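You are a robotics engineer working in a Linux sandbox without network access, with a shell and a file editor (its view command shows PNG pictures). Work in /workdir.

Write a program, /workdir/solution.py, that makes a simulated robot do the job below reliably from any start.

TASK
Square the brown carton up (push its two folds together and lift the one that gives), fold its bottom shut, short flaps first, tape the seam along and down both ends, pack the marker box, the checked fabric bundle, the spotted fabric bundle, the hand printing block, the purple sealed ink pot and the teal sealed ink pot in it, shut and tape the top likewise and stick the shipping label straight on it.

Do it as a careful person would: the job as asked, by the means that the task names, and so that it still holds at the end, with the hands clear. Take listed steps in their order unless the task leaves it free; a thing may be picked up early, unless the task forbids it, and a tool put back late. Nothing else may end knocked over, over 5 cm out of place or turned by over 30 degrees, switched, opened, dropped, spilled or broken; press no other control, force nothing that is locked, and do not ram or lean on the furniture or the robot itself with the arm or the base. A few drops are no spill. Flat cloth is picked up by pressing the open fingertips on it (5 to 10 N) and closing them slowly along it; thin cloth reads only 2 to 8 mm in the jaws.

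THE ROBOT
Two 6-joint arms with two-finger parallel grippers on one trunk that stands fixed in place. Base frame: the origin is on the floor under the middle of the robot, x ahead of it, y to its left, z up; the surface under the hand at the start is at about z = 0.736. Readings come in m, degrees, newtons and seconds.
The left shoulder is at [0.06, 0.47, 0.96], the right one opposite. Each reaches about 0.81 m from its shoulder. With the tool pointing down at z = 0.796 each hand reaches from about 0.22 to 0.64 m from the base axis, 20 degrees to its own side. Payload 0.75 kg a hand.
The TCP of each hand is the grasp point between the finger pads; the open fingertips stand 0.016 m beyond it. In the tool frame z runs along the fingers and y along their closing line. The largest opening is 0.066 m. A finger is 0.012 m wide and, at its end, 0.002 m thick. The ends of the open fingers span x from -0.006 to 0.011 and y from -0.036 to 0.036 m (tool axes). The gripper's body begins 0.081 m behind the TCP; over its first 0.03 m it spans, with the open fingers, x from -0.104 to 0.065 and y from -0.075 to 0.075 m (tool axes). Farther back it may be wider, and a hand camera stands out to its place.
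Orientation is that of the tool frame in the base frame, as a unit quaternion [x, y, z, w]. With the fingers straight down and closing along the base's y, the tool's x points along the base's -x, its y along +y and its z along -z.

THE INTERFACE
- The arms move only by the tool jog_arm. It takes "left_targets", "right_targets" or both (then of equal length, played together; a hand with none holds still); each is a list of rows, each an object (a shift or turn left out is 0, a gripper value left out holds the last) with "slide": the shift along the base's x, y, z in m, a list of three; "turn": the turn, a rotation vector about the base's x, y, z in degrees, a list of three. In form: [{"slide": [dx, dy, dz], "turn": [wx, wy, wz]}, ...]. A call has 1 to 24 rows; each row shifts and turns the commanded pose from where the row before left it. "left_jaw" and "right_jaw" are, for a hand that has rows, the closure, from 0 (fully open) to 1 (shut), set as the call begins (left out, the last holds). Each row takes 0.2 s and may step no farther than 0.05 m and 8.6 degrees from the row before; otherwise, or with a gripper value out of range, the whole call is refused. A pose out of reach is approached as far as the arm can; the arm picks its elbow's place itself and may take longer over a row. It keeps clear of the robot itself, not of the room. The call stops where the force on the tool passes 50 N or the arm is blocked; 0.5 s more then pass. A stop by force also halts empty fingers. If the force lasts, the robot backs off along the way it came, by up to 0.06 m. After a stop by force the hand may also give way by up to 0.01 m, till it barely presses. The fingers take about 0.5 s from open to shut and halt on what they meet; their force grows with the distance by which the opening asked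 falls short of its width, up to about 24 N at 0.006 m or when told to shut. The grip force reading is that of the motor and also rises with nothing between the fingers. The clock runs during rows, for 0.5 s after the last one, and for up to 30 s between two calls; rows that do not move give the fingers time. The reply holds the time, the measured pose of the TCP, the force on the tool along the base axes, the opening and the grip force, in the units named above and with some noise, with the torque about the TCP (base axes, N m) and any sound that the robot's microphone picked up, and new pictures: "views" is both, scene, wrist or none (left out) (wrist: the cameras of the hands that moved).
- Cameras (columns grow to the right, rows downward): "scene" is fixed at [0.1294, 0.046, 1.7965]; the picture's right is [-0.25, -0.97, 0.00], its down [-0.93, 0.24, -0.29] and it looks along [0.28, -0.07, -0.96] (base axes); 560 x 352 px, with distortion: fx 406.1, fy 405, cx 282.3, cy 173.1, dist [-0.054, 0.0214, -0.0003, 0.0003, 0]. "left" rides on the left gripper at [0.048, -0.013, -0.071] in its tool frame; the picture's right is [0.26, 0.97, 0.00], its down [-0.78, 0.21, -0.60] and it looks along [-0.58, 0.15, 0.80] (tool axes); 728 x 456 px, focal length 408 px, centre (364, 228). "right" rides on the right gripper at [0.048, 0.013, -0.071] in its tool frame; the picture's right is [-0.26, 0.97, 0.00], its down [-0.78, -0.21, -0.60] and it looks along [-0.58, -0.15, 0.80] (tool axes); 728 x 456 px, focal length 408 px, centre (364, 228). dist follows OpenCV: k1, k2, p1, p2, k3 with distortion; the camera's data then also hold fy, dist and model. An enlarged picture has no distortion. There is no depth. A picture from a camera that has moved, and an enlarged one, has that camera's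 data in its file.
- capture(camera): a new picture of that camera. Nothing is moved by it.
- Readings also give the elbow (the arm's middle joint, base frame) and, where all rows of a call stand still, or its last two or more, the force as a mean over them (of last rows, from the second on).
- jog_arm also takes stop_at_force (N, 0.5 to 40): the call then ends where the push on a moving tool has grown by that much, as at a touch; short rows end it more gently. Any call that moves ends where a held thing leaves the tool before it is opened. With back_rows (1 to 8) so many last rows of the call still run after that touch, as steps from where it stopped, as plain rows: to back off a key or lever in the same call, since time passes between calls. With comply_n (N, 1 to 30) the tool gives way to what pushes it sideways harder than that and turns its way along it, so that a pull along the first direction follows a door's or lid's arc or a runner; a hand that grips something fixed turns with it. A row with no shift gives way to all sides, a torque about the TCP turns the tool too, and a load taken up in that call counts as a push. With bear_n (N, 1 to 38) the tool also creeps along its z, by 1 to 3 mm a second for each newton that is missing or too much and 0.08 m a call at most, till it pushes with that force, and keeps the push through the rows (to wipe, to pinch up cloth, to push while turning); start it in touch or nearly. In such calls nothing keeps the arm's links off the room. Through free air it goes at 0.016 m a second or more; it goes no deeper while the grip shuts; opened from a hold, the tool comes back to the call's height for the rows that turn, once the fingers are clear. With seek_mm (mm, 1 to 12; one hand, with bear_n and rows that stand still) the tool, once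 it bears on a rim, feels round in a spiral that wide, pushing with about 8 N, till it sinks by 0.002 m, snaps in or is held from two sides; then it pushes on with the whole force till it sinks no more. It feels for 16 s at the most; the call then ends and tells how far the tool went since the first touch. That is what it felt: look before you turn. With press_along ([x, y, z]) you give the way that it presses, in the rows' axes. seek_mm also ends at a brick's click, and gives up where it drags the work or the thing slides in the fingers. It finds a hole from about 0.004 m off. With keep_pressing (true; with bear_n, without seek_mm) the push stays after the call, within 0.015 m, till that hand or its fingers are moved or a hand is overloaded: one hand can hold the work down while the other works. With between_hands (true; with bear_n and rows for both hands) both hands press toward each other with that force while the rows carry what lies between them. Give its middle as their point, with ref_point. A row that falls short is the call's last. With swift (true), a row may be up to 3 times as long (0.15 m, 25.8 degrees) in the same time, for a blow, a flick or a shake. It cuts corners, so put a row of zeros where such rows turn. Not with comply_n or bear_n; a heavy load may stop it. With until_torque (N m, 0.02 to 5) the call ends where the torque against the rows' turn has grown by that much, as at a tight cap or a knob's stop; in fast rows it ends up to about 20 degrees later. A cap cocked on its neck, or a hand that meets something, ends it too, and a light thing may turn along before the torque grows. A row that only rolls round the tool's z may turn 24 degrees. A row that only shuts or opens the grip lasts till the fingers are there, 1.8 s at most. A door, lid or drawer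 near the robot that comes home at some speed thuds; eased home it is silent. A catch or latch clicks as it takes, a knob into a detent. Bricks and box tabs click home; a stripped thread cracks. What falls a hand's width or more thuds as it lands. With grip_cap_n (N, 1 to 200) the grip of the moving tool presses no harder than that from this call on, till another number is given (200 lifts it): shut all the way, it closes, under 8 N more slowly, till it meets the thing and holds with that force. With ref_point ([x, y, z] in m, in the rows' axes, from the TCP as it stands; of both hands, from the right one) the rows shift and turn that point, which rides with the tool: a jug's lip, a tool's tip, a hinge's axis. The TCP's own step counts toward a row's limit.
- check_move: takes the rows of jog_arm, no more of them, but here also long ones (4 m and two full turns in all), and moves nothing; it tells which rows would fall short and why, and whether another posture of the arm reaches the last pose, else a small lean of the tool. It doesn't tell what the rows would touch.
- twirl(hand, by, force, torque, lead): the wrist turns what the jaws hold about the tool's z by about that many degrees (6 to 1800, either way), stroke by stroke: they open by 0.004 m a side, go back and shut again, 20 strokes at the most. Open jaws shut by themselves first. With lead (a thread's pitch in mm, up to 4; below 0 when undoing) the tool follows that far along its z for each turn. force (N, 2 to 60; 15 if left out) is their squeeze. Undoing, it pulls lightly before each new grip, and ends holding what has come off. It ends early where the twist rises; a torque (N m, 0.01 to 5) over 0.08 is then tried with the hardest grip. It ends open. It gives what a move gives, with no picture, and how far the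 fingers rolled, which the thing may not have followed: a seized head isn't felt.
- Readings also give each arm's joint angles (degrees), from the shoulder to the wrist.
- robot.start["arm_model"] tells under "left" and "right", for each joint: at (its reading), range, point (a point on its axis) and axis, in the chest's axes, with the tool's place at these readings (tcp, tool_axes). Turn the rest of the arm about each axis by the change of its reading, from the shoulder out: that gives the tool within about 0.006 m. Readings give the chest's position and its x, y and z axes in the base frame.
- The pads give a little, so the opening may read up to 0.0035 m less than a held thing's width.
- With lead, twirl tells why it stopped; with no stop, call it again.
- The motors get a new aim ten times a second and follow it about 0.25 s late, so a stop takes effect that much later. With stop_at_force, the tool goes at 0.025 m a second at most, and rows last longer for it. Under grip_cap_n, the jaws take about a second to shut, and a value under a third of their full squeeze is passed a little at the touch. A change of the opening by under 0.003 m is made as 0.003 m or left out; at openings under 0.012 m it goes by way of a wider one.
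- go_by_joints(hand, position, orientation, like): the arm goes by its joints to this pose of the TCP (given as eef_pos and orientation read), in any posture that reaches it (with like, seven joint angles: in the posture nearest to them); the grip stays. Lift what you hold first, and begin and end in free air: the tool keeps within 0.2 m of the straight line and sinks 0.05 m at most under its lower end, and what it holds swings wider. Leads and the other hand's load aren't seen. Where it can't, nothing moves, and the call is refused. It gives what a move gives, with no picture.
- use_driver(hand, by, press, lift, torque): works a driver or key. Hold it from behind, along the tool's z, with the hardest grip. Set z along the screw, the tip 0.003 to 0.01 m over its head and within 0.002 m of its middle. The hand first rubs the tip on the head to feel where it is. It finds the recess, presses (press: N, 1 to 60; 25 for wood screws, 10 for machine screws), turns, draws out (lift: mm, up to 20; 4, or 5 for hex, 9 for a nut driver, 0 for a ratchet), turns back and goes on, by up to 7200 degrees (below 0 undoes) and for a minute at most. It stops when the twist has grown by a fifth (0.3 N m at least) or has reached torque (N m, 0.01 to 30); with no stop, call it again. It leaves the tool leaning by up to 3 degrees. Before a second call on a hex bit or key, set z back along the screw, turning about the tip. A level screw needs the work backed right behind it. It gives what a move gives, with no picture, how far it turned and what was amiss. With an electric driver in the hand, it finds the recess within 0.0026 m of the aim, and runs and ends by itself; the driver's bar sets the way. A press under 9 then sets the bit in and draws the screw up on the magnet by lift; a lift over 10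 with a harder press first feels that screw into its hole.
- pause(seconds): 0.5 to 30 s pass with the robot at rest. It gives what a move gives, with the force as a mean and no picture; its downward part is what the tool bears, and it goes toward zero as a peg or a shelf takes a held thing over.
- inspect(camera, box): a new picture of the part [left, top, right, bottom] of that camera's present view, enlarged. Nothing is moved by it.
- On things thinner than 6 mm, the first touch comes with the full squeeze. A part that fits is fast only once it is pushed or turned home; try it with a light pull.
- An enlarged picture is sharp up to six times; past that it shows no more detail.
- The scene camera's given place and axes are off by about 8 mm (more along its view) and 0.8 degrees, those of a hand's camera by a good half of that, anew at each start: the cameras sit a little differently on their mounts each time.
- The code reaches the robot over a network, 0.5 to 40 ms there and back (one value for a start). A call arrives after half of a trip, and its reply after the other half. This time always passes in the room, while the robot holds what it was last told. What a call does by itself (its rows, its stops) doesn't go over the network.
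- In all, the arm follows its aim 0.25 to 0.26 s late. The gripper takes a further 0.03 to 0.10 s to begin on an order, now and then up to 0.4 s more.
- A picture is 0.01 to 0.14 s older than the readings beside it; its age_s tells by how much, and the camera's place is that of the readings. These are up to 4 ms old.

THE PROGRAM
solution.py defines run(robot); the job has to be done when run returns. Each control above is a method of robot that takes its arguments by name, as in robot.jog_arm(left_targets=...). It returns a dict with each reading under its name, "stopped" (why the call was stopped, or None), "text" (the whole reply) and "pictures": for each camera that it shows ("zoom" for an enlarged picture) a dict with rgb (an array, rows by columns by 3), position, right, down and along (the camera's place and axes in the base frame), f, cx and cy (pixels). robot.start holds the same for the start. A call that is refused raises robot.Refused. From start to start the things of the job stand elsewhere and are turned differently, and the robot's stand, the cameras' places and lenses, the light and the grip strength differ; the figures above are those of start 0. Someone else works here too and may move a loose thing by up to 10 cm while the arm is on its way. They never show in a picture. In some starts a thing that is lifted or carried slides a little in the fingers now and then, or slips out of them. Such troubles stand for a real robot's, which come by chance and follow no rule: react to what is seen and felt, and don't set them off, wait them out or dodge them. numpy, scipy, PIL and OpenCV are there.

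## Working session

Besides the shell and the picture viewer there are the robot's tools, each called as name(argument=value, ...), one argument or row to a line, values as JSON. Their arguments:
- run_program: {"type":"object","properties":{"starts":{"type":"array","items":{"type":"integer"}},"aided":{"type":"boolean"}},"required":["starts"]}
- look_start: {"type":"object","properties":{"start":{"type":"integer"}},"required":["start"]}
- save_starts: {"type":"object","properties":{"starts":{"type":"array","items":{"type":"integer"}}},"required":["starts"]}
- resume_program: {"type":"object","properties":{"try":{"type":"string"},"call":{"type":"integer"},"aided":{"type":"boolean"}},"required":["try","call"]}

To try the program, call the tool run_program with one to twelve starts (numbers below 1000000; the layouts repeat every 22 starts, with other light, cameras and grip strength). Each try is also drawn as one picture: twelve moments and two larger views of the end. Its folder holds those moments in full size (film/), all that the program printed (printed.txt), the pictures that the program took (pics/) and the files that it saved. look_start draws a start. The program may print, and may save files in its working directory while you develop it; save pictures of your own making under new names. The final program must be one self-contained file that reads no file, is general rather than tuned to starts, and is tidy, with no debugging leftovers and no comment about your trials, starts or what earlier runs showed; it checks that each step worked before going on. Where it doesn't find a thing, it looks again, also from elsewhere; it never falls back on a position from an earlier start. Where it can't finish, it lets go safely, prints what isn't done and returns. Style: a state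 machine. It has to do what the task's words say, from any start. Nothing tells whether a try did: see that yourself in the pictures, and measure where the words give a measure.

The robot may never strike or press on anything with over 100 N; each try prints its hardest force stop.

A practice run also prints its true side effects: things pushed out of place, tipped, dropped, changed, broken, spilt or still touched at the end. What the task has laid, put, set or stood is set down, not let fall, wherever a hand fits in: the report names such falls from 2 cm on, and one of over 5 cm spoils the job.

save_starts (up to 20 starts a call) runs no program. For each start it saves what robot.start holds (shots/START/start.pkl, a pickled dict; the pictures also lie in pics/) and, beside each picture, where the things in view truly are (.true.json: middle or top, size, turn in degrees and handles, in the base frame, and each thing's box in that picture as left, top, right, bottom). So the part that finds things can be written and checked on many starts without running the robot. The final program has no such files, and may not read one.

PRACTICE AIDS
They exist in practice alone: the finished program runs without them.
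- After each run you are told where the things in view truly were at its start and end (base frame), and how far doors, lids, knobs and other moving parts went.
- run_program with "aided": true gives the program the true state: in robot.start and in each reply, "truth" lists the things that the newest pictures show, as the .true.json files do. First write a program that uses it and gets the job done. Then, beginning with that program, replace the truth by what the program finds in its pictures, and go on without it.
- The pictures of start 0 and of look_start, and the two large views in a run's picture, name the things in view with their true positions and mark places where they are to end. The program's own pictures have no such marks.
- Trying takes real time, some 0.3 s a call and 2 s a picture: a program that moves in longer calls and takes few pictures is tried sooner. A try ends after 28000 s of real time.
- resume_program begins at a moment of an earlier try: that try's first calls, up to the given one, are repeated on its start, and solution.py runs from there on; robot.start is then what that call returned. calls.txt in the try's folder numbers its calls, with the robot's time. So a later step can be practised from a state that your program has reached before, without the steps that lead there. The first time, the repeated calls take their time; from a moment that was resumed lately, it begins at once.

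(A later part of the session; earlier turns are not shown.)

```bash
cd /workdir && sed -n 330,830p src/60_job.py
```

```text
            self.crease_strength = np.clip(self.crease_strength + 0.6 * lack / stroke.force(max(fold, 20)), 0.55, 1.7)
        if brace:
            brace.relax()

    def brace(self):
        """Hold the standing carton by its back flap."""
        rig, right = self.rig, self.right
        self.see_carton(sheared=not self.carton.upright)
        pinch = self.carton.back_pinch(0)
        over = pinch.moved(self.carton.pose.R @ vec(0, -0.035, 0.06))
        rig.swing({right: posture(-1, over.moved(self.carton.pose.R @ vec(-0.03, -0.065, 0.01)))}, jaws={right: 0.046})
        rig.move({right: over}, speed=0.08)
        rig.settle(right, within=0.002)
        self.confirm_carton()
        rig.move({right: pinch}, speed=0.06)
        rig.grip({right: SHUT})
        self.check_pinch(right)
        return self.push_square

    def push_square(self):
        """Push the standing tube square while its front is lifted; put down again, it stays so."""
        rig, left, right = self.rig, self.left, self.right
        square, held = self.carton.sheared(90), right.goal
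        flap, back = square.flaps[LEFT], square.flaps[BACK]
        stroke, lever, depth = Stroke(left, flap, 0.03, -0.02, pitched(flap.inward, STRADDLE)), HALF_WIDE + 0.02, 0.007
        gap = 0.025 + lever * max(cos(self.carton.corner) / sin(self.carton.corner), 0)
        rig.swing({left: posture(1, stroke.pose(0, gap).moved(0.08 * UP), -1)}, jaws={left: SHUT})
        if self.carton.upright:
            return self.fold_left
        for firmer in range(1, 5):
            rig.move({left: stroke.pose(0, gap), right: held.swung(back.hinge, back.axis, -4).moved(0.003 * UP)}, speed=0.08)
            rig.move({left: stroke.pose(0, -depth)}, speed=0.05)
            rig.move({right: held.swung(back.hinge, back.axis, 1 + firmer).moved(-0.002 * firmer * UP)}, speed=0.03)
            gap = 0.025
            rig.move({left: stroke.pose(0, gap)}, speed=0.08)
            self.see_carton(sheared=True)
            if abs(self.carton.corner - 90) < 2.5:
                return self.fold_left
            depth += lever * sin(np.clip(90 - self.carton.corner, -5, 5))
        raise Trouble("the carton does not stay square")

    def fold_left(self):
        """Shut the left flap with one finger, the jaws astride the back flap, and then pinch that flap."""
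        rig, left, right = self.rig, self.left, self.right
        self.carton = self.carton.sheared(90)
        flap = self.carton.flaps[LEFT]
        stroke = Stroke(left, flap, 0.05, HALF_WIDE - 0.022, pitched(flap.inward, STRADDLE), -0.022)
        rig.move({left: stroke.pose(0, 0.02)}, jaws={left: 0.044}, speed=0.08)
        rig.settle(left)
        self.bend(stroke, (0, 15, 30, 45, 60, 75), right)
        left.push = left.push * 0.6
        rig.move({left: stroke.pose(87), right: right.goal}, speed=0.04)
        rig.settle(left, within=0.002, gain=0.5)
        rig.grip({left: SHUT})
        self.check_pinch(left)
        left.relax()
        rig.grip({left: SHUT, right: 0.046})
        rig.move({right: [right.goal.moved(self.carton.pose.R @ shift) for shift in (vec(0, -0.035, 0.06), vec(-0.03, -0.1, 0.07))]}, speed=0.08)
        self.park(right)
        self.see_carton((80, 0, 0, 0), sheared=True)
        return self.fold_right

    def fold_right(self):
        """Shut the right flap, and lever the back flap over both short ones so that it holds them down."""
        rig, left, right, axes = self.rig, self.left, self.right, self.carton.pose.R
        stroke = Stroke(right, self.carton.flaps[RIGHT], 0.06, 0.02, axes @ pitched(Y, 64))
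        rig.swing({right: posture(-1, stroke.pose(0, 0.02).moved(0.07 * UP))}, jaws={right: SHUT})
        rig.move({right: [stroke.pose(0, 0.02), stroke.pose(0, 0.003)]}, speed=0.08)
        self.bend(stroke, (15, 30, 45, 60, 75, 88), left)
        back = self.carton.flaps[BACK]
        left.push_point, left.push, pinch = left.goal.local(back.hinge), -6 * UP, left.goal
        for fold, torque in ((20, 0.5), (LEVERED, 0.6)):
            left.twist = torque * back.axis
            rig.move({left: pinch.swung(back.hinge, back.axis, fold)}, speed=0.04)
        self.check_pinch(left)
        right.relax()
        rig.move({right: [right.goal.moved(axes @ shift) for shift in (vec(0, -0.02, 0.025), vec(-0.01, -0.08, 0.04), vec(-0.01, -0.08, 0.11))]}, speed=0.08)
        return self.carry_over

    def carry_over(self):
        """Carry the carton by its long flaps to where the tape gun can get round it."""
        rig, left, right = self.rig, self.left, self.right
        self.see_carton((88, 88, LEVERED, 0))
        site, pinch = self.taping_sites[self.carton.upright], self.carton.pinch(-1)
        rig.move({right: pinch.moved(0.06 * UP)}, jaws={right: 0.036})
        rig.move({right: pinch}, speed=0.06)
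        rig.grip({right: SHUT})
        self.check_pinch(right)
        start = self.carton.pose
        site = site.moved((start.p[2] - site.p[2]) * UP)
        way = [start.toward(site, done).moved(0.008 * UP) for done in np.linspace(0, 1, 7)] + [site]
        left.relax()
        rig.move({arm: [pose.then(start.inverse().then(arm.goal)) for pose in way] for arm in rig.arms}, speed=0.05)
        left.relax(-6 * UP)
        rig.hold(left)
        self.check_pinch(left)
        rig.grip({right: 0.036})
        rig.move({right: [right.goal.moved(0.055 * UP), right.goal.moved(site.R @ vec(-0.04, 0, 0.055))]}, speed=0.08)
        self.carton = self.carton._replace(pose=site)
        self.see_carton((88, 88, LEVERED, 0))
        return self.fold_front

    def fold_front(self):
        rig, left, right = self.rig, self.left, self.right
        stroke = Stroke(right, self.carton.flaps[FRONT], 0.062, -0.04, self.carton.pose.R @ pitched(heading(35), 50))
        rig.move({right: [stroke.pose(0, 0.03).moved(0.03 * UP), stroke.pose(0, 0.02), stroke.pose(0, 0.002)]}, speed=0.1, jaws={right: SHUT})
        self.bend(stroke, range(15, 91, 15), left)
        right.relax(-18 * UP)
        rig.hold(left, right, rows=2)
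        return self.fold_back

    def fold_back(self):
        """Let the back flap go, shut it from outside and hold both long flaps down with the left hand."""
        rig, left, right = self.rig, self.left, self.right
        back = self.carton.flaps[BACK]
        rig.move({left: left.goal.swung(back.hinge, back.axis, 22 - LEVERED)}, speed=0.05)
        rig.grip({left: 0.036})
        rig.move({left: [left.goal.moved(self.carton.pose.R @ vec(-0.012, 0.075, height)) for height in (0.04, 0.07)]}, speed=0.08)
        self.see_carton((90, 90, 21, 90))
        axes = self.carton.pose.R
        stroke = Stroke(left, self.carton.flaps[BACK], 0.066, -0.05, axes @ pitched(-Y, 35), 0.019)
        rig.swing({left: posture(1, stroke.pose(15, 0.01).moved(axes @ vec(0, 0.16, 0.06)))}, speed=0.1)
        rig.move({left: [stroke.pose(15, 0.01).moved(axes @ vec(0, 0.05, 0.05)), stroke.pose(15, 0.01)]}, speed=0.08)
        self.bend(stroke, (45, 60, 75, 90))
        left.push_point = TIP
        left.relax(-15 * UP)
        right.relax()
        rig.hold(left, right, rows=2)
        rig.move({right: right.goal.moved(axes @ vec(-0.03, -0.05, 0.08))})
        self.park(right)
        self.see_carton(SHUT_FLAPS)
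        return self.take_gun

    # ---- taping

    def take_gun(self):
        rig, right = self.rig, self.right
        self.find(self.gun, right, GUN_HEIGHT)
        grip = self.gun.pose.then(GUN_GRIP)

        def merit(option):
            turn, bend = option
            postures = [posture(-1, grip.swung(grip.p, UP, turn).moved(height * UP), bend) for height in (0, 0.05)]
            return min(6, *(min(ease(q), 110 - abs(q[3] - 30)) for q in postures)) - 0.3 * abs(turn)

        turn, bend = max(itertools.product(range(-12, 13, 2), (1, -1)), key=merit)
        grip = grip.swung(grip.p, UP, turn)
        over = posture(-1, grip.moved(0.05 * UP), bend)
        rig.swing({right: raised(-1, over, 0.15)}, jaws={right: 0.045})
        rig.swing({right: over})
        rig.settle(right)
        self.confirm(self.gun, rig.look(right))
        rig.move({right: grip}, speed=0.05)
        rig.grip({right: SHUT})
        self.check_gun()
        self.gun_rest, self.gun_in_hand = over, gun_held()
        rig.move({right: grip.moved(0.05 * UP)}, speed=0.05)
        rig.swing({right: raised(-1, over, 0.2)}, speed=0.12)
        return self.tape_near_end

    def see_gun_in_hand(self):
        """Show the gun to the left hand and to the camera above, and find how it sits in the fingers."""
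        rig, right = self.rig, self.right
        rig.swing({right: posture(-1, self.gun_hand(-0.17, 0.025, 0).moved(0.03 * self.carton.pose.R[:, 0]))}, speed=0.1)
        self.check_gun()
        views = [rig.look(self.left), rig.overlook(right.pose.at(*self.gun_in_hand.p), 0.15)]

        def tape(*slip):
            return [right.pose.then(gun_held(*slip)).points(piece) for piece in GUN_TAPE]

        slip = fit(views, ("tape",), tape, (1.5, 0, 0), (3, 0.004, 0.002), stiffness=30, doubt=0.25)
        print("slip", slip)
        self.gun_in_hand = gun_held(*slip)

    def check_gun(self):
        if abs(self.right.opening - HANDLE) > 0.004:
            raise Trouble("the tape gun is not held by its handle")

    def gun_hand(self, y, z, lean):
        return self.carton.lid.then(gun_taping(y, z, lean)).then(self.gun_in_hand.inverse())

    def move_gun(self, *stations, push=(0, 0, 0), speed=0.05):
        self.right.push_point, self.right.push = self.gun_in_hand.p, self.carton.pose.R @ vec(*push)
        self.rig.move({self.right: [self.gun_hand(*station) for station in stations]}, speed=speed)

    def lay_tape(self, start, end, toward, force):
        """Set the roller on the carton and roll it to another station; gives how often tape was heard to run off."""
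        rig, right = self.rig, self.right
        way, before = vec(0, *np.subtract(end, start)[:2]), rig.sounds["rip"]
        for index, station in enumerate(np.linspace(start, end, round(norm(way) / 0.01) + 1)):
            if index == 0 or right.lag() @ self.carton.pose.R @ unit(way) > 0.014:
                self.move_gun(station - 0.009 * vec(*toward[1:], 0))
                rig.settle(right, within=0.002, gain=0.7)
            self.move_gun(station, push=force * (toward + 0.2 * unit(way) * (index > 0)), speed=0.03)
        return rig.sounds["rip"] - before

    def tape_near_end(self):
        self.see_gun_in_hand()
        wall = -HALF_LONG - BOARD - ROLLER
        self.move_gun((wall - 0.016, 0, -5))
        self.lay_tape((wall, -0.042, -5), (wall, -0.009, -5), Y, 5)
        self.move_gun((wall - 0.002, 0.02, -5))
        return self.tape_seam

    def tape_seam(self):
        """Tape half of the seam, which then holds the flaps, and the rest with the left hand out of the way."""
        rig, left, lid = self.rig, self.left, self.carton.lid
        self.lay_tape((-0.108, ROLLER, -7), (0.01, ROLLER, -7), -UP, 6)
        steady = lid.then(touching(vec(0.066, 0.088, 0), UP, pitched(heading(-150), 42)))
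        left.relax()
        rig.move({left: left.goal.moved(0.01 * UP)}, speed=0.03)
        rig.move({left: [left.goal.moved(lid.R @ vec(0.01, 0.05, 0.04)), steady.moved(0.015 * UP)]}, jaws={left: SHUT})
        rig.move({left: steady}, speed=0.04)
        left.push = -16 * UP
        rig.hold(left)
        self.move_gun((0.01, 0.04, -7))
        self.flip_wrist(self.gun_hand(0.01, 0.04, 14))
        self.lay_tape((0.015, ROLLER, 14), (0.114, ROLLER, 14), -UP, 6)
        return self.tape_far_end

    def flip_wrist(self, goal):
        """Bend the right wrist the other way while the roller stays put; its joints cannot roll the whole seam."""
        right, roller = self.right, self.gun_in_hand.p
        start, end = right.goal_q, posture(-1, goal, -1)
        roll = (start[3] + start[5] + end[3] + end[5]) / 2
        bends = start[3:], (start[3], 8, roll - start[3]), (start[3], -8, roll - start[3]), (end[3], -8, roll - end[3]), end[3:]
        wrists = np.vstack([np.linspace(*bends[:2], 8), np.linspace(*bends[2:4], 20), np.linspace(*bends[3:], 8)])
        track = [np.r_[optimize.least_squares(lambda q: tool_pose(-1, np.r_[q, wrist]).at(*roller) - goal.at(*roller),
                                              start[:3]).x, wrist] for wrist in wrists]
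        self.rig.play({right: track[:8]})
        self.rig.go_by_joints(right, track[8])
        self.rig.play({right: track[8:]})
        self.rig.settle(right)

    def tape_far_end(self):
        wall = HALF_LONG + BOARD + ROLLER
        self.move_gun((0.11, 0.02, 14), (wall + 0.004, 0.02, 25), (wall + 0.004, 0, 52))
        self.lay_tape((wall, -0.015, 55), (wall, -0.041, 55), -Y, 5)
        self.move_gun((wall, -0.038, 38), push=-2 * Y)
        self.move_gun((wall + 0.015, -0.04, 30), (wall + 0.015, 0.03, 25))
        self.move_gun((0.08, 0.1, 14), speed=0.1)
        return self.put_gun_back

    def put_gun_back(self):
        rig, left, right = self.rig, self.left, self.right
        left.relax()
        rig.move({left: [left.goal.moved(0.01 * UP), left.goal.moved(self.carton.pose.R @ vec(0, 0.05, 0.08))]}, speed=0.08)
        over = self.gun_rest
        rig.swing({right: raised(-1, over, 0.2), left: PARKED}, speed=0.12)
        rig.swing({right: over}, speed=0.12)
        rig.settle(right)
        rig.move({right: right.goal.moved(-0.05 * UP)}, speed=0.04)
        rig.grip({right: 0.045})
        rig.move({right: right.goal.moved(0.05 * UP)}, speed=0.08)
        rig.swing({right: raised(-1, over, 0.15)})
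        self.park(right)
        return self.check_tape

    def check_tape(self):
        """All along the seam, the lid has to look different from the bare card on either side."""
        view, lid = self.see_carton(SHUT_FLAPS), self.carton.lid

        def shade(y, low, high):
            points = [(side * x, y + along, 0) for side in (1, -1) for x in np.linspace(low, high, 6) for along in (-0.003, 0, 0.003)]
            columns, rows = np.int32(view.project(lid.points(points))).T
            return np.median(view.shades[rows, columns], axis=0)

        contrast = [norm(shade(y, 0.004, 0.014) - shade(y, 0.045, 0.07)) for y in np.arange(-0.11, 0.111, 0.02)]
        print("   contrast", np.round(contrast, 2))
        if min(contrast) < 0.08:
            raise Trouble("the tape does not cover the seam")
        return self.take_label if self.carton.upright else self.turn_straight

    # ---- turning the carton over

    def carry_between(self, hold, way, push, bend):
        """Take the carton between the hands, as `hold` places them, through a list of frames and let it go."""
        rig, arms = self.rig, self.rig.arms

        def hands(pose, gap=0.0):
            return {arm: hold(arm.side, pose, gap) for arm in arms}

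        rig.swing({arm: posture(arm.side, pose, bend) for arm, pose in hands(way[0].moved(0.11 * UP), 0.03).items()})
        self.confirm_carton(SHUT_FLAPS)
        rig.move(hands(way[0], 0.015), speed=0.1)
        rig.settle(*arms, within=0.002)
        rig.move(hands(way[0]), speed=0.02)
        for pose in way:
            for arm in arms:
                arm.push_point, arm.push = TIP, arm.side * pose.R @ push
            rig.move(hands(pose), speed=0.04)
        for arm in arms:
            arm.relax()
        rig.move(hands(way[-1], 0.02), speed=0.03)
        rig.move(hands(way[-1].moved(0.1 * UP), 0.03))
        self.park(*arms)

    def turn_straight(self):
        """Turn the carton on the table until its front faces the robot."""
        start, end = self.carton.pose, placed(self.folding_sites[0].p[0], -0.05, self.table, 8)
        self.rig.grip(dict.fromkeys(self.rig.arms, WIDE))
        self.carry_between(at_corners, [start.toward(end, done) for done in np.linspace(0, 1, 6)], -3 * heading(50), 1)
        self.carton = self.carton._replace(pose=end)
        self.see_carton(SHUT_FLAPS)
        return self.lay_over

    def lay_over(self):
        """Lift the carton between two fingertips near its front, so that it swings onto its back, and lay it down."""
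        ahead, height = 0.064, 0.124
        start = self.carton.pose.then(placed(-ahead, 0, height, 0))
        end = placed(0.42, -0.05, self.table + HALF_WIDE + BOARD + ahead, 0)
        top = start.toward(end, 0.7)
        self.rig.grip(dict.fromkeys(self.rig.arms, SHUT))
        self.carry_between(at_ends, [start, top.moved((self.table + 0.21 - top.p[2]) * UP), end], -4.5 * Y, -1)
        self.carton = self.carton._replace(upright=True)
        self.see_lying_carton(end.at(TUBE / 2 - FLAP - height, 0, -ahead))
        return self.stand_up

    # ---- packing

    def let_go(self):
        rig, right = self.rig, self.right
        rig.grip({right: 0.046})
        rig.move({right: [right.goal.moved(self.carton.pose.R @ shift) for shift in (vec(0, -0.035, 0.06), vec(-0.03, -0.1, 0.07))]}, speed=0.08)
        self.park(right)
        return self.take_good

    def choose_grip(self, good):
        """The hand's pose on a good that is easy to reach and keeps clear of all round it."""
        hand, carton = hand_points(good.gape), [np.vstack(self.carton.pieces())]

        def grip(turn, skew, roll):
            return good.pose.then(placed(0, 0, 0, turn)).then(good.grip(skew, roll))

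        def merit(option):
            pose, (_, skew, roll) = grip(*option), option
            q = posture(1, pose)
            handy = min(ease(q), 3) - 0.3 * abs(skew) - 0.6 * abs(roll) - 0.01 * abs(q[5] + 40)
            if handy < -25:
                return handy - 100
            return handy + 1500 * min(self.room(pose.points(hand), good), clearance(pose.points(hand), carton) - 0.006, 0.004)

        skews, rolls = (range(-20, 21, 5), range(-8, 9, 4)) if good.period > 15 else ([0], [0])
        return grip(*max(itertools.product(range(0, 360, good.period), skews, rolls), key=merit))

    def take_good(self):
        rig, left, good = self.rig, self.left, self.goods[0]
        self.see_carton()
        self.find(good, left)
        grip = self.pick = self.choose_grip(good)
        over = posture(1, grip.moved(0.045 * UP))
        rig.swing({left: raised(1, over, 0.17)}, jaws={left: good.gape})
        rig.swing({left: over})
        rig.settle(left)
        self.confirm(good, rig.look(left))
        rig.move({left: grip}, speed=0.05)
        rig.settle(left, within=0.002, tries=1)
        rig.grip({left: SHUT}, grip_cap_n=10)
        self.check_good()
        rig.move({left: grip.moved(0.045 * UP)}, speed=0.05)
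        self.check_good()
        rig.swing({left: raised(1, over, 0.19)}, speed=0.12)
        return self.stow_good

    def leave_good(self):
        """Put back what the left hand still holds, and clear the view."""
        rig, left = self.rig, self.left
        if left.holds:
            if norm(left.goal.p - self.pick.p) > 0.06:
                over = posture(1, self.pick.moved(0.045 * UP))
                self.rise(left)
                rig.swing({left: raised(1, over, 0.19)}, speed=0.12)
                rig.swing({left: over}, speed=0.12)
            rig.move({left: self.pick}, speed=0.04)
            rig.grip({left: self.goods[0].gape})
        self.withdraw(left)
        return self.take_good

    def check_good(self):
        if abs(self.left.opening - self.goods[0].width + 0.002) > 0.006:
            raise Trouble(f"the {self.goods[0].name} is not in the hand")

    def stow_good(self):
        rig, left, good, carton = self.rig, self.left, self.goods[0], self.carton.pose
        hand = carton.then(good.stowed())
        inward = carton.R @ (-0.25 * good.slot.p[1] * Y)
        entry = tip_at(carton.at(0, 0.025 - good.along, 0.23), carton.R @ pitched(-Y, good.lean + 12))
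        rig.swing({left: posture(1, entry)}, speed=0.12)
        self.confirm_carton()
        rig.move({left: hand.moved(inward + 0.12 * UP)}, speed=0.06)
        rig.settle(left)
        self.check_good()
        for height in (0.09, 0.07, 0.05, 0.03, 0.01):
            rig.move({left: hand.moved(inward * min(1, height / 0.1) + height * UP)}, speed=0.05)
            if height > 0.02 and left.lag()[2] < -0.01:
                raise Trouble("the hand does not go into the carton")
        rig.move({left: hand.moved(-0.001 * UP)}, speed=0.02)
        rig.settle(left, within=0.002, tries=1)
        self.check_good()
        rig.grip({left: good.width + 0.009}, grip_cap_n=200)
        rig.move({left: [hand.moved(inward * 0.5 + 0.05 * UP), hand.moved(inward + 0.12 * UP), entry]}, speed=0.07)
        self.park(left)
        self.goods.pop(0)
        self.tries.clear()
        return self.take_good if self.goods else self.brace

    # ---- labelling

    def take_label(self):
        """Pinch the end of the label that stands out from the feeder, and peel it off."""
        rig, right = self.rig, self.right
        self.see_carton(SHUT_FLAPS)
        self.find(self.label, right, LABEL_HEIGHT)
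        label = self.label.pose

        def before(slant, bend):
            return posture(-1, label.then(label_grip(slant).moved(-0.035 * heading(slant))), bend)

        self.slant, bend = max(itertools.product(range(55, 81, 5), (1, -1)),
                               key=lambda way: min(ease(before(*way)), 0) + 0.4 * way[0] - way[1])
        grip, near = label.then(label_grip(self.slant)), before(self.slant, bend)
        rig.swing({right: raised(-1, near, 0.2)}, jaws={right: 0.026})
        rig.swing({right: near})
        rig.settle(right)
        self.confirm(self.label, rig.overlook(label.p, 0.14), 0.004)
        rig.move({right: grip}, speed=0.04)
        rig.settle(right, tries=1)
        rig.grip({right: SHUT})
        rig.move({right: [grip.moved(label.R @ shift) for shift in (vec(-0.01, 0, 0.01), vec(-0.02, 0, 0.07))]}, speed=0.03)
        self.see_label_in_hand()
        rig.swing({right: raised(-1, right.goal_q, 0.19)}, speed=0.12)
        return self.lay_label

    def see_label_in_hand(self):
        """The hand's pose in the frame of the label that hangs from it."""
        grip = label_grip(self.slant)
        held = self.right.pose.then(grip.inverse())
        view = self.rig.overlook(held.p, 0.12)

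        def pieces(x, y, yaw):
            return [held.then(placed(x, y, 0, yaw)).points(piece) for piece in hanging_label()]

        x, y, yaw = fit([view], self.label.colours, pieces, (0, 0, 0), (0.005, 0.005, 5), doubt=0.4)
        if share(view, self.label.colours, outline(view, pieces(x, y, yaw))) < 0.5 or math.hypot(x, y) > 0.014:
            raise Trouble("the label does not hang from the fingers")
        return grip if math.hypot(x, y) < 0.004 and abs(yaw) < 3 else placed(x, y, 0, yaw).inverse().then(grip)

    @property
    def label_place(self):
        """On the front flap, along the seam; farther from the robot where the wrist needs the room."""
        return self.carton.lid.then(placed(-0.0445, 0.0018 * (self.slant - 80), 0, -90))

    def lay_label(self):
        """Let the hanging end of the label down on the carton, then the rest."""
        rig, right, place = self.rig, self.right, self.label_place
        way = [place.then(placed(*shift, 0)) for shift in ((0.013, 0.004, 0.07), (0.01, 0.004, 0.045), (0.001, 0.002, 0.025), (-0.003, 0.002, 0.011))]
        over = posture(-1, way[0].then(label_grip(self.slant)), -1)
        rig.swing({right: raised(-1, over, 0.14)}, speed=0.15)
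        rig.swing({right: over}, speed=0.1)
        rig.settle(right)
        self.confirm_carton(SHUT_FLAPS)
        grip = self.see_label_in_hand()
        rig.move({right: way[0].then(grip)}, speed=0.03)
        rig.settle(right)
        rig.move({right: [pose.then(grip) for pose in way[1:]]}, speed=0.025)
        return self.press_label

    def press_label(self):
        """Hold the label down while the right hand slips out, and press it on all over."""
        rig, left, right, place = self.rig, self.left, self.right, self.label_place

        def fingers(along, height=0.0):
            return place.then(touching(vec(along, 0, height), UP, pitched(heading(-20), 37)))

        def press(along):
            left.relax()
            rig.move({left: [left.goal.moved(0.006 * UP), fingers(along, 0.012)]}, speed=0.08)
            left.push_point, left.push = TIP, -8 * UP
            rig.move({left: fingers(along)}, speed=0.02)

        rig.swing({left: raised(1, posture(1, fingers(0.01)), 0.08)}, jaws={left: 0.03})
        press(0.01)
        rig.move({right: right.goal.moved(0.003 * UP)}, speed=0.01, jaws={right: 0.01})
        rig.move({right: right.goal.moved(place.R @ vec(-0.012, -0.03, 0))}, speed=0.02)
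        rig.move({right: right.goal.moved(place.R @ vec(0.02, -0.03, 0.12))}, speed=0.08)
        self.park(right)
        for along in (0.047, 0.029, -0.01, -0.029, -0.047):
            press(along)
        self.withdraw(left)
        return self.check_label

    def check_label(self):
        self.see_carton(SHUT_FLAPS)
        lid = self.carton.lid
        label = self.label.search(self.rig.overlook(lid.p, 0.16), lid.p[2], lid.p)
        if not label or abs(wrap(label.yaw - lid.yaw, 90)) > 6 or norm(label.p - self.label_place.p) > 0.03:
            raise Trouble("the label is not straight on the carton")


def run(robot):
    Job(robot).run()
```

```bash
cd /workdir && cat src/30_calibration.py src/40_sight.py src/45_things.py src/50_carton.py
```

```text
# ------------------------------------------------------------- calibration
# The joints' zeros and the cameras' mounts are off. They are found by matching features between pictures
# taken in many postures and adjusting the errors and the features' places until all pictures agree.

PARKED = vec(-15, -32, 112, 0, 100, -15)
SURVEY = np.array([
    (-9, 14, 120, 77, 86, -42), (-4, 2, 143, 104, 63, -46), (-14, -16, 131, 91, 54, 63), (-9, -1, 125, 105, 50, 69),
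    (31, 24, 50, 43, 93, 77), (22, 36, 33, 45, 107, 78), (62, -4, 92, -28, 63, 138), (61, -5, 146, -101, 52, 37),
    (36, 45, 27, -16, 111, -37), (49, 23, 47, -20, 96, -109), (69, -2, 98, -75, 71, -126),
    (62, -13, 131, -98, 40, -118), (25, -10, 105, 0, 70, 0), (5, 0, 100, 10, 100, -20)], float)
ERROR_SPREAD = np.r_[np.tile([4.0] * 5 + [2.0] + [0.004] * 3 + [0.4] * 3, 2), [0.008] * 3 + [0.8] * 3]


class Shot:
    """A picture's features, and how its camera's pose follows from the errors (left arm, right arm, scene)."""

    def __init__(self, picture, arm=None):
        self.picture, self.stated = picture, stated_pose(picture)
        self.side, self.q = (arm.side, arm.read_q) if arm else (0, None)
        self.columns = {1: slice(0, 12), -1: slice(12, 24), 0: slice(24, 30)}[self.side]
        grey = cv2.cvtColor(picture["rgb"], cv2.COLOR_RGB2GRAY)
        grey = cv2.convertScaleAbs(grey, alpha=220 / max(np.percentile(grey, 99), 60))
        lit = cv2.erode(cv2.morphologyEx(grey, cv2.MORPH_CLOSE, np.ones((15, 15), np.uint8)), np.ones((9, 9), np.uint8))
        points, marks = cv2.SIFT_create(1500, contrastThreshold=0.025).detectAndCompute(grey, np.uint8(lit > 50))
        pixels = np.array([point.pt for point in points]).reshape(-1, 2) + 0.25
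        self.xy = (pixels - vec(picture["cx"], picture["cy"])) / picture["f"]
        self.marks = np.sqrt(marks / marks.sum(1, keepdims=True)) if len(points) else np.zeros((0, 128))

    def pose(self, errors):
        if self.side:
            return hand_camera(self.side, self.q, self.stated, errors[self.columns])
        return scene_camera(self.stated, errors[self.columns])

    def slopes(self, errors):
        """How the camera shifts and turns (in radians) with each error."""
        slopes, degree = np.zeros((6, 30)), math.radians(1)
        if self.side:
            tool, axes, points = linkage(self.side, self.q + errors[self.columns][:6])
            none = np.zeros((3, 3))
            slopes[:, self.columns] = np.block([[np.cross(axes, self.pose(errors).p - points).T * degree, tool.R, none],
                                                [axes.T * degree, none, tool.R * degree]])
        else:
            slopes[:, self.columns] = np.diag([1, 1, 1, degree, degree, degree])
        return slopes

    def rays(self, errors):
        rays = np.c_[self.xy, np.ones(len(self.xy))] @ self.pose(errors).R.T
        return rays / np.linalg.norm(rays, axis=1, keepdims=True)

    def view(self, errors):
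        return View(self.picture, self.pose(errors))


def matches(a, b, errors):
    """Pairs of features that look alike and fit one relative pose of the two cameras."""
    if min(len(a.xy), len(b.xy)) < 10 or a.side == b.side == 0:
        return []
    likeness = a.marks @ b.marks.T
    best = np.argpartition(-likeness, 1, axis=1)[:, :2]
    gaps = np.sqrt(np.maximum(2 - 2 * np.take_along_axis(likeness, best, 1), 0))
    mutual = likeness.argmax(0)[best[:, 0]] == np.arange(len(best))
    i = np.flatnonzero(mutual & (gaps[:, 0] < 0.75 * gaps[:, 1]))
    j = best[i, 0]
    across = np.cross(a.rays(errors)[i], b.rays(errors)[j])
    near = np.abs(across @ (a.pose(errors).p - b.pose(errors).p)) < 0.1 * np.linalg.norm(across, axis=1)
    i, j = i[near], j[near]
    if len(i) < 10:
        return []
    fitting = cv2.findEssentialMat(a.xy[i], b.xy[j], np.eye(3), cv2.RANSAC, 0.999, 0.0025)[1]
    if fitting is None or np.count_nonzero(fitting) < 10:
        return []
    return zip(i[fitting.ravel() > 0], j[fitting.ravel() > 0])


def landmarks(shots, errors):
    """Places of features seen in several shots, and their sightings as rows (shot, landmark, x, y)."""
    first = np.cumsum([0] + [len(shot.xy) for shot in shots])
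    links = np.array([(first[m] + i, first[n] + j) for m, a in enumerate(shots) for n, b in enumerate(shots[:m])
                      for i, j in matches(a, b, errors)]).reshape(-1, 2)
    graph = sparse.coo_matrix((np.ones(len(links)), links.T), shape=(first[-1], first[-1]))
    group = sparse.csgraph.connected_components(graph, directed=False)[1]
    owner = np.repeat(np.arange(len(shots)), np.diff(first))
    xy, rays = np.vstack([shot.xy for shot in shots]), np.vstack([shot.rays(errors) for shot in shots])
    eyes = np.array([shot.pose(errors).p for shot in shots])[owner]
    places, sightings = [], []
    for label in np.flatnonzero(np.bincount(group) >= 3):
        members = np.flatnonzero(group == label)
        across = np.eye(3) - rays[members, :, None] * rays[members, None, :]
        if len(set(owner[members])) < len(members) or np.linalg.eigvalsh(across.sum(0))[0] < 0.02:
            continue
        place = np.linalg.solve(across.sum(0), np.einsum("nij,nj->i", across, eyes[members]))
        if 0.2 < place[0] < 1.3 and 0.6 < place[2] < 1.4:
            sightings += [(owner[k], len(places), *xy[k]) for k in members]
            places.append(place)
    return np.array(places), np.array(sightings).reshape(-1, 4)


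def adjust(shots):
    """The errors that make the shots agree, and the number of well fitting sightings in each shot."""
    errors = np.zeros(30)
    places, sightings = landmarks(shots, errors)
    if len(places) < 30:
        return errors, np.zeros(len(shots))
    shot_of, place_of = sightings[:, :2].astype(int).T
    sharpness = np.array([min(shot.picture["f"], 700) for shot in shots])[shot_of]
    for step in range(30):
        poses = [shot.pose(errors) for shot in shots]
        axes = np.array([pose.R for pose in poses])[shot_of]
        offset = places[place_of] - np.array([pose.p for pose in poses])[shot_of]
        seen = np.einsum("nji,nj->ni", axes, offset)
        depth = np.maximum(seen[:, 2:], 0.03)
        miss = (seen[:, :2] / depth - sightings[:, 2:]) * sharpness[:, None]
        weight = 1 / (1 + (miss ** 2).sum(1) / max(1.2, 40 * 0.75 ** step) ** 2)
        lens = np.concatenate([np.broadcast_to(np.eye(2), (len(seen), 2, 2)), -(seen[:, :2] / depth)[..., None]], 2)
        by_place = np.einsum("nab,ncb->nac", lens, axes) * (sharpness[:, None] / depth)[..., None]
        by_pose = np.concatenate([-by_place, np.cross(by_place, offset[:, None])], 2)
        by_error = by_pose @ np.array([shot.slopes(errors) for shot in shots])[shot_of]
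        slopes = np.concatenate([by_place, by_error, miss[..., None]], 2)
        own = np.zeros((len(places), 3, 34))
        np.add.at(own, place_of, np.einsum("n,nai,naj->nij", weight, by_place, slopes))
        solved = np.linalg.solve(own[:, :, :3] + 10 * np.eye(3), own[:, :, 3:])
        reduced = (np.einsum("n,nai,naj->ij", weight, by_error, slopes[..., 3:], optimize=True)
                   - np.einsum("pai,paj->ij", own[:, :, 3:33], solved))
        prior = 4 / ERROR_SPREAD ** 2
        change = -np.linalg.solve(reduced[:, :30] + np.diag(prior), reduced[:, 30] + prior * errors)
        errors = errors + change
        places = places - solved[:, :, 30] - solved[:, :, :30] @ change
    return errors, np.bincount(shot_of[np.linalg.norm(miss, axis=1) < 2], minlength=len(shots))


def survey(rig, postures):
    """Shots from both hands in the given postures, then from the scene camera with the arms parked."""
    shots = []
    for q in postures:
        rig.swing({arm: q for arm in rig.arms})
        rig.hold(*rig.arms, rows=2, views="wrist")
        shots += [Shot(rig.reply["pictures"][arm.name], arm) for arm in rig.arms]
    rig.swing({arm: PARKED for arm in rig.arms})
    for centre in ((0.77, 0.1, 0.86), (0.77, -0.1, 0.86), (0.55, 0.32, 0.75), (0.38, 0.32, 0.75), (0.43, -0.05, 0.75),
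                   (0.45, -0.45, 0.78), (0.7, -0.55, 0.78), (0.87, 0.48, 0.78)):
        shots.append(Shot(rig.enlarge(vec(*centre), 0.13)))
    return shots


def calibrate(rig):
    """Find and apply the errors, and learn how the table looks to each camera. Returns the views taken."""
    shots = survey(rig, SURVEY)
    errors, sightings = adjust(shots)
    if np.median(sightings) < 30:
        shots += survey(rig, SURVEY + vec(4, -3, 0, 6, -4, 10))
        errors, sightings = adjust(shots)
    if np.median(sightings) < 15:
        raise Trouble("the cameras' pictures do not fit together")
    for arm, error in zip(rig.arms, errors[:24].reshape(2, 12)):
        arm.goal_q, arm.error = arm.goal_q + error[:6] - arm.error[:6], error
    rig.scene_error = errors[24:]
    views = {side: [shot.view(errors) for shot in shots if shot.side == side] for side in (1, -1, 0)}
    rig.left.tint, rig.right.tint, rig.scene_tint = tints = [table_tint(group) for group in views.values()]
    for group, tint in zip(views.values(), tints):
        for view in group:
            view.tint = tint
    return views[1] + views[-1]


# ------------------------------------------------------------------- sight
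# A thing is a list of convex pieces and a set of colours. It is found by moving its outline about until that
# covers as much of its colours, and as little of the table, as it can.

TABLE = 0.736


def brick(low, high):
    return np.array(list(itertools.product(*zip(low, high))), float)


def drum(x, y, radius, low, high):
    return np.array([vec(x, y, z) + radius * heading(a) for a in range(0, 360, 15) for z in (low, high)])


def outline(view, pieces):
    mask = np.zeros(view.rgb.shape[:2], np.uint8)
    for piece in pieces:
        corners = np.int32(np.clip(view.project(piece), -4000, 4000) * 16)
        cv2.fillConvexPoly(mask, cv2.convexHull(corners), 1, shift=4)
    return mask


def fit(views, colours, shape, guess, steps, stiffness=0.0, doubt=0.0):
    """The numbers, near a guess, for which `shape` gives the pieces that fit the views best; `stiffness` is the
    cost of a step from the guess, and `doubt` that of each pixel covered."""
    evidence = [view.evidence(colours) - doubt for view in views]
    guess, steps = vec(*guess), vec(*steps)

    def misfit(change):
        pieces = shape(*(guess + change * steps))
        covered = sum(float(np.vdot(e, outline(view, pieces))) for view, e in zip(views, evidence))
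        return stiffness * change @ change - covered

    change = np.zeros(len(guess))
    for size in (1, -0.6, 0.25):
        simplex = np.vstack([change, change + size * np.eye(len(guess))])
        change = optimize.minimize(misfit, change, method="Nelder-Mead",
                                   options={"initial_simplex": simplex, "xatol": 0.02, "fatol": 5}).x
    return guess + change * steps


def share(view, colours, region):
    """How much of a region of a view shows these colours."""
    return float(view.painted(*colours)[region > 0].sum() / max(np.count_nonzero(region), 1))


def blobs(view, colours, height, size, count=8):
    """The places at a height where patches of these colours and of about this size show, the clearest first."""
    cell = size / 12
    grid = np.stack(np.meshgrid(np.arange(0.1, 0.95, cell), np.arange(-0.85, 0.85, cell), [height]), -1)[:, :, 0]
    columns, rows = np.float32(view.project(grid)).transpose(2, 0, 1)
    plan = cv2.remap(np.float32(view.painted(*colours)), columns, rows, cv2.INTER_LINEAR)
    patch = cv2.GaussianBlur(plan, (0, 0), 3.5) - cv2.GaussianBlur(plan, (0, 0), 8)
    peaks = (patch == cv2.dilate(patch, np.ones((9, 9)))) & (patch > 0.08)
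    return grid[peaks][np.argsort(-patch[peaks])[:count]]


def table_tint(views):
    """How the table's top looks to a camera: it is the least red of the large things there."""
    grid = np.array([(x, y, TABLE) for x in np.arange(0.36, 0.8, 0.01) for y in np.arange(-0.65, 0.5, 0.01)])
    samples = []
    for view in views:
        pixels = view.project(grid)
        columns, rows = np.int32(pixels[view.shows(pixels)]).T
        samples.append(view.shades[rows, columns])
    samples = np.vstack(samples)
    samples = samples[samples[:, 2] > np.percentile(samples[:, 2], 75) - 0.6]
    tint = np.median(samples[samples[:, 0] < np.percentile(samples[:, 0], 35)], axis=0)
    for _ in range(5):
        tint = np.median(samples[np.linalg.norm(samples[:, :2] - tint[:2], axis=1) < 0.06], axis=0)
    return tint


def table_edge(view, height):
    """The near edge of the table, as a pose on it whose x points across the table."""
    grid = np.stack(np.meshgrid(np.arange(0.1, 0.55, 0.003), np.arange(-0.55, 0.55, 0.01), [0]), -1)[:, :, 0]
    top, options = np.float32(view.painted("table") * np.exp(2 * view.shades[..., 2])), []
    for yaw in np.arange(-20, 20, 0.5):
        columns, rows = np.float32(view.project(placed(0, 0, height, yaw).points(grid))).transpose(2, 0, 1)
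        profile = cv2.remap(top, columns, rows, cv2.INTER_LINEAR).mean(0)
        rise = np.convolve(profile, [1, 1, 1, 1, 0, -1, -1, -1, -1], "valid")
        options.append((rise.max(), grid[0, rise.argmax() + 4, 0], yaw))
    _, distance, yaw = max(options)
    return Pose(distance * heading(yaw) + height * UP, rot(UP, yaw))


class Thing:
    """A loose thing. Its pieces are given about its foot, with x along it; `pose` is where it was last seen."""

    def __init__(self, name, colours, pieces, patch, period, patch_at=(0, 0)):
        self.name, self.colours, self.pieces = name, colours, pieces
        self.patch, self.patch_at, self.period = patch, vec(*patch_at, 0), period
        self.low, self.high = np.vstack(pieces).min(0), np.vstack(pieces).max(0)
        self.pose = None

    def at(self, pose):
        return [pose.points(piece) for piece in self.pieces]

    def likeness(self, view, pose):
        """Near 1 where the outline is full of the thing's colours, and neither they nor paper lie round it."""
        inside = outline(view, self.at(pose))
        wide = [np.vstack([piece + 0.018 * heading(a) for a in range(0, 360, 60)]) for piece in self.at(pose)]
        own = share(view, self.colours, inside)
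        return min(2 * own, 0.8 + 0.2 * own) - 1.5 * share(view, (*self.colours, "white"), outline(view, wide) > inside)

    def refine(self, views, pose):
        x, y, yaw = fit(views, self.colours, lambda x, y, yaw: self.at(placed(x, y, pose.p[2], yaw)),
                        (*pose.p[:2], pose.yaw), (0.008, 0.008, 10))
        return placed(x, y, pose.p[2], wrap(yaw, self.period))

    def search(self, view, height, near=None):
        """The pose, with its origin at a height, where the view shows the thing, or None."""
        options = []
        for spot in blobs(view, self.colours, height + self.high[2], self.patch):
            if near is None or norm(level(spot - near)) < 0.3:
                turns = [placed(*spot[:2], height, yaw) for yaw in range(0, self.period, 15)]
                turns = [pose.moved(-pose.R @ self.patch_at) for pose in turns]
                pose = max(turns, key=lambda pose: share(view, self.colours, outline(view, self.at(pose))))
                options.append(self.refine([view], pose))
        best = max(options, key=lambda pose: self.likeness(view, pose), default=None)
        return best if best and self.likeness(view, best) > 0.4 else None


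class Good(Thing):
    """A thing to pack. `hold` tells where the fingers take it (along it, how high, how wide it is there) and how the
    hand leans; `slot` is its pose in the carton, and `turns` are the headings from which it looks the same."""

    def __init__(self, name, colour, pieces, patch, period, hold, slot):
        super().__init__(name, (colour,), pieces, patch, period)
        self.along, self.height, self.width, self.lean = hold
        self.slot, self.gape = placed(*slot), min(self.width + 0.02, WIDE)

    def grip(self, skew=0.0, roll=0.0):
        """The hand's pose in the good's frame. Shutting jaws turn the good until neither skew nor roll is left."""
        tip = vec(self.along, 0, self.height + 0.02 * abs(sin(roll)))
        return tip_at(tip, rot(X, roll) @ pitched(heading(skew), self.lean))

    def stowed(self):
        """The hand's pose in the carton. It only just fits between the long flaps, so it rolls to reach aside."""
        upright = self.slot.then(self.grip())
        rolled = [upright.swung(upright.at(*TIP), Y, roll) for roll in np.arange(-25, 25, 0.5)]
        hand = min(rolled, key=lambda pose: abs(pose.at(*RAIL)[0]))
        foot = np.vstack(self.pieces) * vec(1, 1, 0)
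        return hand.moved((self.slot.p[2] - hand.then(self.grip().inverse()).points(foot)[:, 2].min()) * UP)


def goods():
    box = [brick((-0.055, -0.0225, 0), (0.055, 0.0225, 0.02))]
    bundle = [brick((-0.049, -0.02, 0.005), (0.049, 0.02, 0.028))]
    block = [brick((-0.024, -0.024, 0.003), (0.024, 0.024, 0.02)), drum(0, 0, 0.011, 0.02, 0.043)]
    pot = [drum(0, 0, 0.022, 0.03, 0.041)]
    return [
        Good("marker box", "blue", box, 0.07, 180, (-0.022, 0.005, 0.045, 25), (0.033, -0.056, 0.007, -90)),
        Good("checked fabric bundle", "pink", bundle, 0.08, 180, (0.024, 0.007, 0.042, 2), (0.036, 0.061, 0.006, -90)),
        Good("spotted fabric bundle", "green", bundle, 0.08, 180, (0.025, 0.007, 0.042, 2), (-0.036, 0.063, 0.006, -90)),
        Good("hand printing block", "card", block, 0.05, 90, (0.004, 0.024, 0.024, 34), (-0.034, -0.074, 0.007, -96)),
        Good("purple ink pot", "purple", pot, 0.045, 15, (0.004, 0.023, 0.044, 26), (-0.036, -0.018, 0.006, -96)),
        Good("teal ink pot", "teal", pot, 0.045, 15, (0.003, 0.023, 0.044, 22), (0.032, -0.044, 0.027, -90))]


def tape_gun():
    return Thing("tape gun", ("red", "tape"), [drum(-0.1045, 0.059, 0.054, -0.024, 0.024),
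                                               brick((-0.294, 0.023, -0.012), (-0.165, 0.045, 0.012))], 0.11, 360, (-0.1045, 0.059))


def shipping_label():
    return Thing("shipping label", ("white",), [brick((-0.057, -0.038, 0), (0.057, 0.038, 0))], 0.09, 180)


# The gun's frame has its origin in the roller, x from the handle toward the roller and z along the roller's axle.
ROLLER, GUN_HEIGHT, HANDLE, LABEL_HEIGHT = 0.012, 0.029, 0.022, 0.075
GUN_GRIP = tip_at(vec(-0.169, 0.034, -0.024), pitched(X, 43))
GUN_TAPE = [drum(-0.1045, 0.059, 0.054, -0.024, 0.024),
            np.vstack([drum(0, 0, ROLLER, -0.024, 0.024), drum(-0.06, 0.07, 0.001, -0.024, 0.024)])]


def gun_held(droop=1.5, along=0.0, across=0.0):
    """The gun's pose in the tool frame, once it has turned and slid between the fingers."""
    return GUN_GRIP.inverse().then(placed(along, 0, across, 0).swung(vec(-0.224, 0, 0.012), Y, droop))


def label_grip(slant):
    """The hand's pose in the label's frame; it comes from the right, at this angle to the label's length."""
    return tip_at(vec(-0.051, -0.02, 0), frame(heading(slant) * sin(78) - UP * cos(78), -UP))


def hanging_label():
    """The three thirds of the label as they hang from the fingers, in the frame that it was taken in."""
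    edges = np.cumsum([vec(-0.057, 0, 0)] + [0.038 * vec(cos(droop), 0, -sin(droop)) for droop in (4, 18, 24)], axis=0)
    held = placed(0, 0, 0, 0).swung(vec(-0.051, -0.02, 0), X, -22)
    return [held.points([edge + y * Y for edge in pair for y in (-0.038, 0.038)]) for pair in zip(edges, edges[1:])]


def gun_taping(y, z, lean):
    """The gun's pose in the frame of the carton's lid, with its roller on the seam's plane."""
    forward, aside = -UP * cos(lean) - Y * sin(lean), -Y * cos(lean) + UP * sin(lean)
    return Pose(vec(0, y, z), np.column_stack([forward, aside, np.cross(forward, aside)]))


# -------------------------------------------------------------- the carton
# Its frame has the origin in the middle of the end that it stands on, x toward the back wall, y along the seam
# toward the left wall and z up the walls. `corner` is the angle between its walls: 2 when flat, 90 when square.

HALF_LONG, HALF_WIDE, WALL, FLAP, BOARD = 0.12, 0.085, 0.101, 0.0855, 0.0035
TUBE = WALL + 2 * FLAP
STRADDLE, LEVERED = 55, 46
CARD = ("card", "tape")
LEFT, RIGHT, BACK, FRONT = range(4)
OPEN_FLAPS, SHUT_FLAPS = (0,) * 4, (90,) * 4


def lying(x, y, table, yaw, corner):
    """The frame of a carton that lies on its front wall, its middle over (x, y) and its bottom toward the robot."""
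    away = heading(yaw)
    return Pose(vec(x, y, table + BOARD + HALF_WIDE * sin(corner)) + away * TUBE / 2,
                np.column_stack([UP, np.cross(UP, away), -away]))


class Flap:
    """One of the four upper flaps; its fold is 0 when it stands in line with its wall and 90 when it is shut."""

    def __init__(self, hinge, inward, up, half_length):
        self.hinge, self.inward, self.up, self.half_length = hinge, inward, up, half_length
        self.axis = np.cross(up, inward)

    def outward(self, fold):
        return self.up * sin(fold) - self.inward * cos(fold)

    def point(self, fold, radius, along):
        """A point of its outer face."""
        return (self.hinge + self.axis * along + radius * (self.up * cos(fold) + self.inward * sin(fold))
                + BOARD * self.outward(fold))

    def sheet(self, fold, length):
        outer = [self.point(fold, radius, along) for radius in (0, length) for along in (-self.half_length, self.half_length)]
        return np.vstack([outer, outer - BOARD * self.outward(fold)])

    def torque(self, fold):
        """About what it takes to crease it (N m)."""
        return np.interp(fold, [0, 5, 22, 55, 75, 90], [0, 1.8, 3.2, 3.9, 3.9, 3.2]) * self.half_length


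class Carton(namedtuple("Carton", "pose corner upright")):
    """The carton as it was last seen; it is upright once it stands on its shut bottom."""

    @property
    def rim(self):
        return WALL + (BOARD if self.upright else FLAP)

    @property
    def lid(self):
        """The frame in the middle of the shut flaps' upper face."""
        return self.pose.moved((self.rim + 0.0015) * UP)

    @property
    def middle(self):
        return self.pose.at(0, 0, (self.rim + FLAP) / 2)

    def sheared(self, corner):
        """The carton as it would stand at another corner angle while its back wall is held."""
        shift = HALF_WIDE * (heading(self.corner - 90) - heading(corner - 90))
        return Carton(self.pose.moved(self.pose.R @ shift), corner, self.upright)

    @property
    def flaps(self):
        across = heading(self.corner - 90)
        ends = [(sign * HALF_LONG * Y - BOARD * UP, -sign * heading(self.corner), HALF_WIDE) for sign in (1, -1)]
        sides = [(sign * HALF_WIDE * across, -sign * X, HALF_LONG) for sign in (1, -1)]
        return [Flap(self.pose.at(*(hinge + self.rim * UP)), self.pose.R @ inward, self.pose.R[:, 2], half_length)
                for hinge, inward, half_length in ends + sides]

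    def pinch(self, side):
        """The right hand's pose on the upright back (1) or front (-1) flap."""
        return self.lid.then(tip_at(vec(side * (HALF_WIDE + BOARD / 2), -0.04, FLAP - 0.035), pitched(Y, 36)))

    def back_pinch(self, bend):
        """The right hand's pose on the back flap with its camera upward, and with that flap bent in."""
        hand = tip_at(vec(HALF_WIDE + BOARD / 2, -0.04, self.rim + FLAP - 0.04), frame(vec(0, sin(30), -cos(30)), X))
        return self.pose.then(hand.swung(vec(HALF_WIDE, 0, self.rim), Y, -bend))

    def pieces(self, folds=OPEN_FLAPS):
        pieces = [flap.sheet(fold, FLAP) for flap, fold in zip(self.flaps, folds)]
        walls = [flap.sheet(0, -self.pose.local(flap.hinge)[2]) for flap in self.flaps]
        return pieces + ([np.vstack(walls)] if self.upright else walls)


def flat_carton(x, y, yaw, table):
    return [np.vstack(Carton(lying(x, y, table, yaw, 2), 2, False).pieces())]


def straddle(crease, yaw, corner, gap=0.0):
    """Tool poses (left, right) in which the open jaws straddle the two folds of a carton that rests on a crease."""
    left = heading(yaw + 90)
    front = atan2(HALF_WIDE * sin(corner), HALF_LONG + HALF_WIDE * cos(corner)) * np.interp(corner, [2, 20], [0, 1])
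    front += np.interp(corner, [70, 120], [0, 8])
    end = corner - front
    spread = np.interp(corner, [2, 45, 90], [12, 14, 25])
    poses = []
    for side, length, lower, upper in ((1, 2 * HALF_LONG, front, end), (-1, 2 * HALF_WIDE, end, front)):
        out, tilt = side * left, upper + spread
        fold = crease + length * (out * cos(lower) + UP * sin(lower))
        tip = fold + out * gap - UP * np.interp(corner, [2, 20], [0.0015 if side > 0 else 0.003, 0])
        axes = frame(-out * sin(tilt) - UP * cos(tilt), left * cos(tilt) - side * UP * sin(tilt))
        poses.append(tip_at(tip, axes, side * WIDE / 2))
    return poses


def standing_track(q, carton, end):
    """The right arm's joint track that turns the pinched carton to another frame, just clear of the table."""
    start, square = carton.sheared(90).pose, Carton(placed(0, 0, 0, 0), 90, carton.upright)
    corners = np.vstack(square.sheared(min(carton.corner + 16, 90)).pieces())
    middle, final, track = corners.mean(0), posture(-1, end.moved(0.012 * UP).then(square.back_pinch(-7))), []
    for done in np.linspace(0, 1, 37)[1:]:
        even = q + (final - q) * done
        held = square.back_pinch(np.interp(done, [0, 0.3, 1], [-18, -4, -7])).inverse()
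        wanted = start.at(*middle) * (1 - done) + end.at(*middle) * done
        wanted[2] = end.p[2] + np.interp(done, [0, 0.2, 0.5, 1], [0, 0, 0.018, 0.012])

        def miss(arm_joints):
            tube = tool_pose(-1, np.r_[arm_joints, even[3:]]).then(held)
            return np.r_[tube.at(*middle)[:2], tube.points(corners)[:, 2].min()] - wanted

        track.append(np.r_[optimize.least_squares(miss, even[:3]).x, even[3:]])
    return track


def touching(point, outward, axes, aside=0.0):
    """The tool pose in which the edge of a fingertip rests on a face at a point."""
    return tip_at(point + outward * (np.abs(outward @ axes) @ vec(0.006, 0.0012, 0)), axes, aside)


def at_corners(side, pose, gap=0.0):
    """A hand's pose with its open jaws astride the back left or the front right edge of a carton."""
    skew = 18 + 0.45 * pose.yaw
    way = -side * heading(90 - skew)
    between = side * (vec(HALF_WIDE + BOARD, HALF_LONG + BOARD, 0) - WIDE / 2 * heading(skew)) + 0.125 * UP
    return pose.then(tip_at(between - 0.003 * way + side * gap * heading(60), pitched(way, 55)))


def at_ends(side, pivot, gap=0.0):
    """A hand's pose with its shut fingers on an end wall; their ends only grip when they meet it nearly square."""
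    outward = side * Y
    return pivot.then(touching((HALF_LONG + BOARD + gap) * outward, outward, pitched(-outward, 83)))


class Stroke(namedtuple("Stroke", "arm flap radius along axes aside", defaults=[0.0])):
    """How a fingertip folds a flap: where it touches the flap, and how the hand is held."""

    def point(self, fold):
        return self.flap.point(fold, self.radius, self.along)

    def pose(self, fold, gap=0.0):
        outward = self.flap.outward(fold)
        return touching(self.point(fold) + gap * outward, outward, self.axes, self.aside)

    def force(self, fold):
        return self.flap.torque(fold) / self.radius
```

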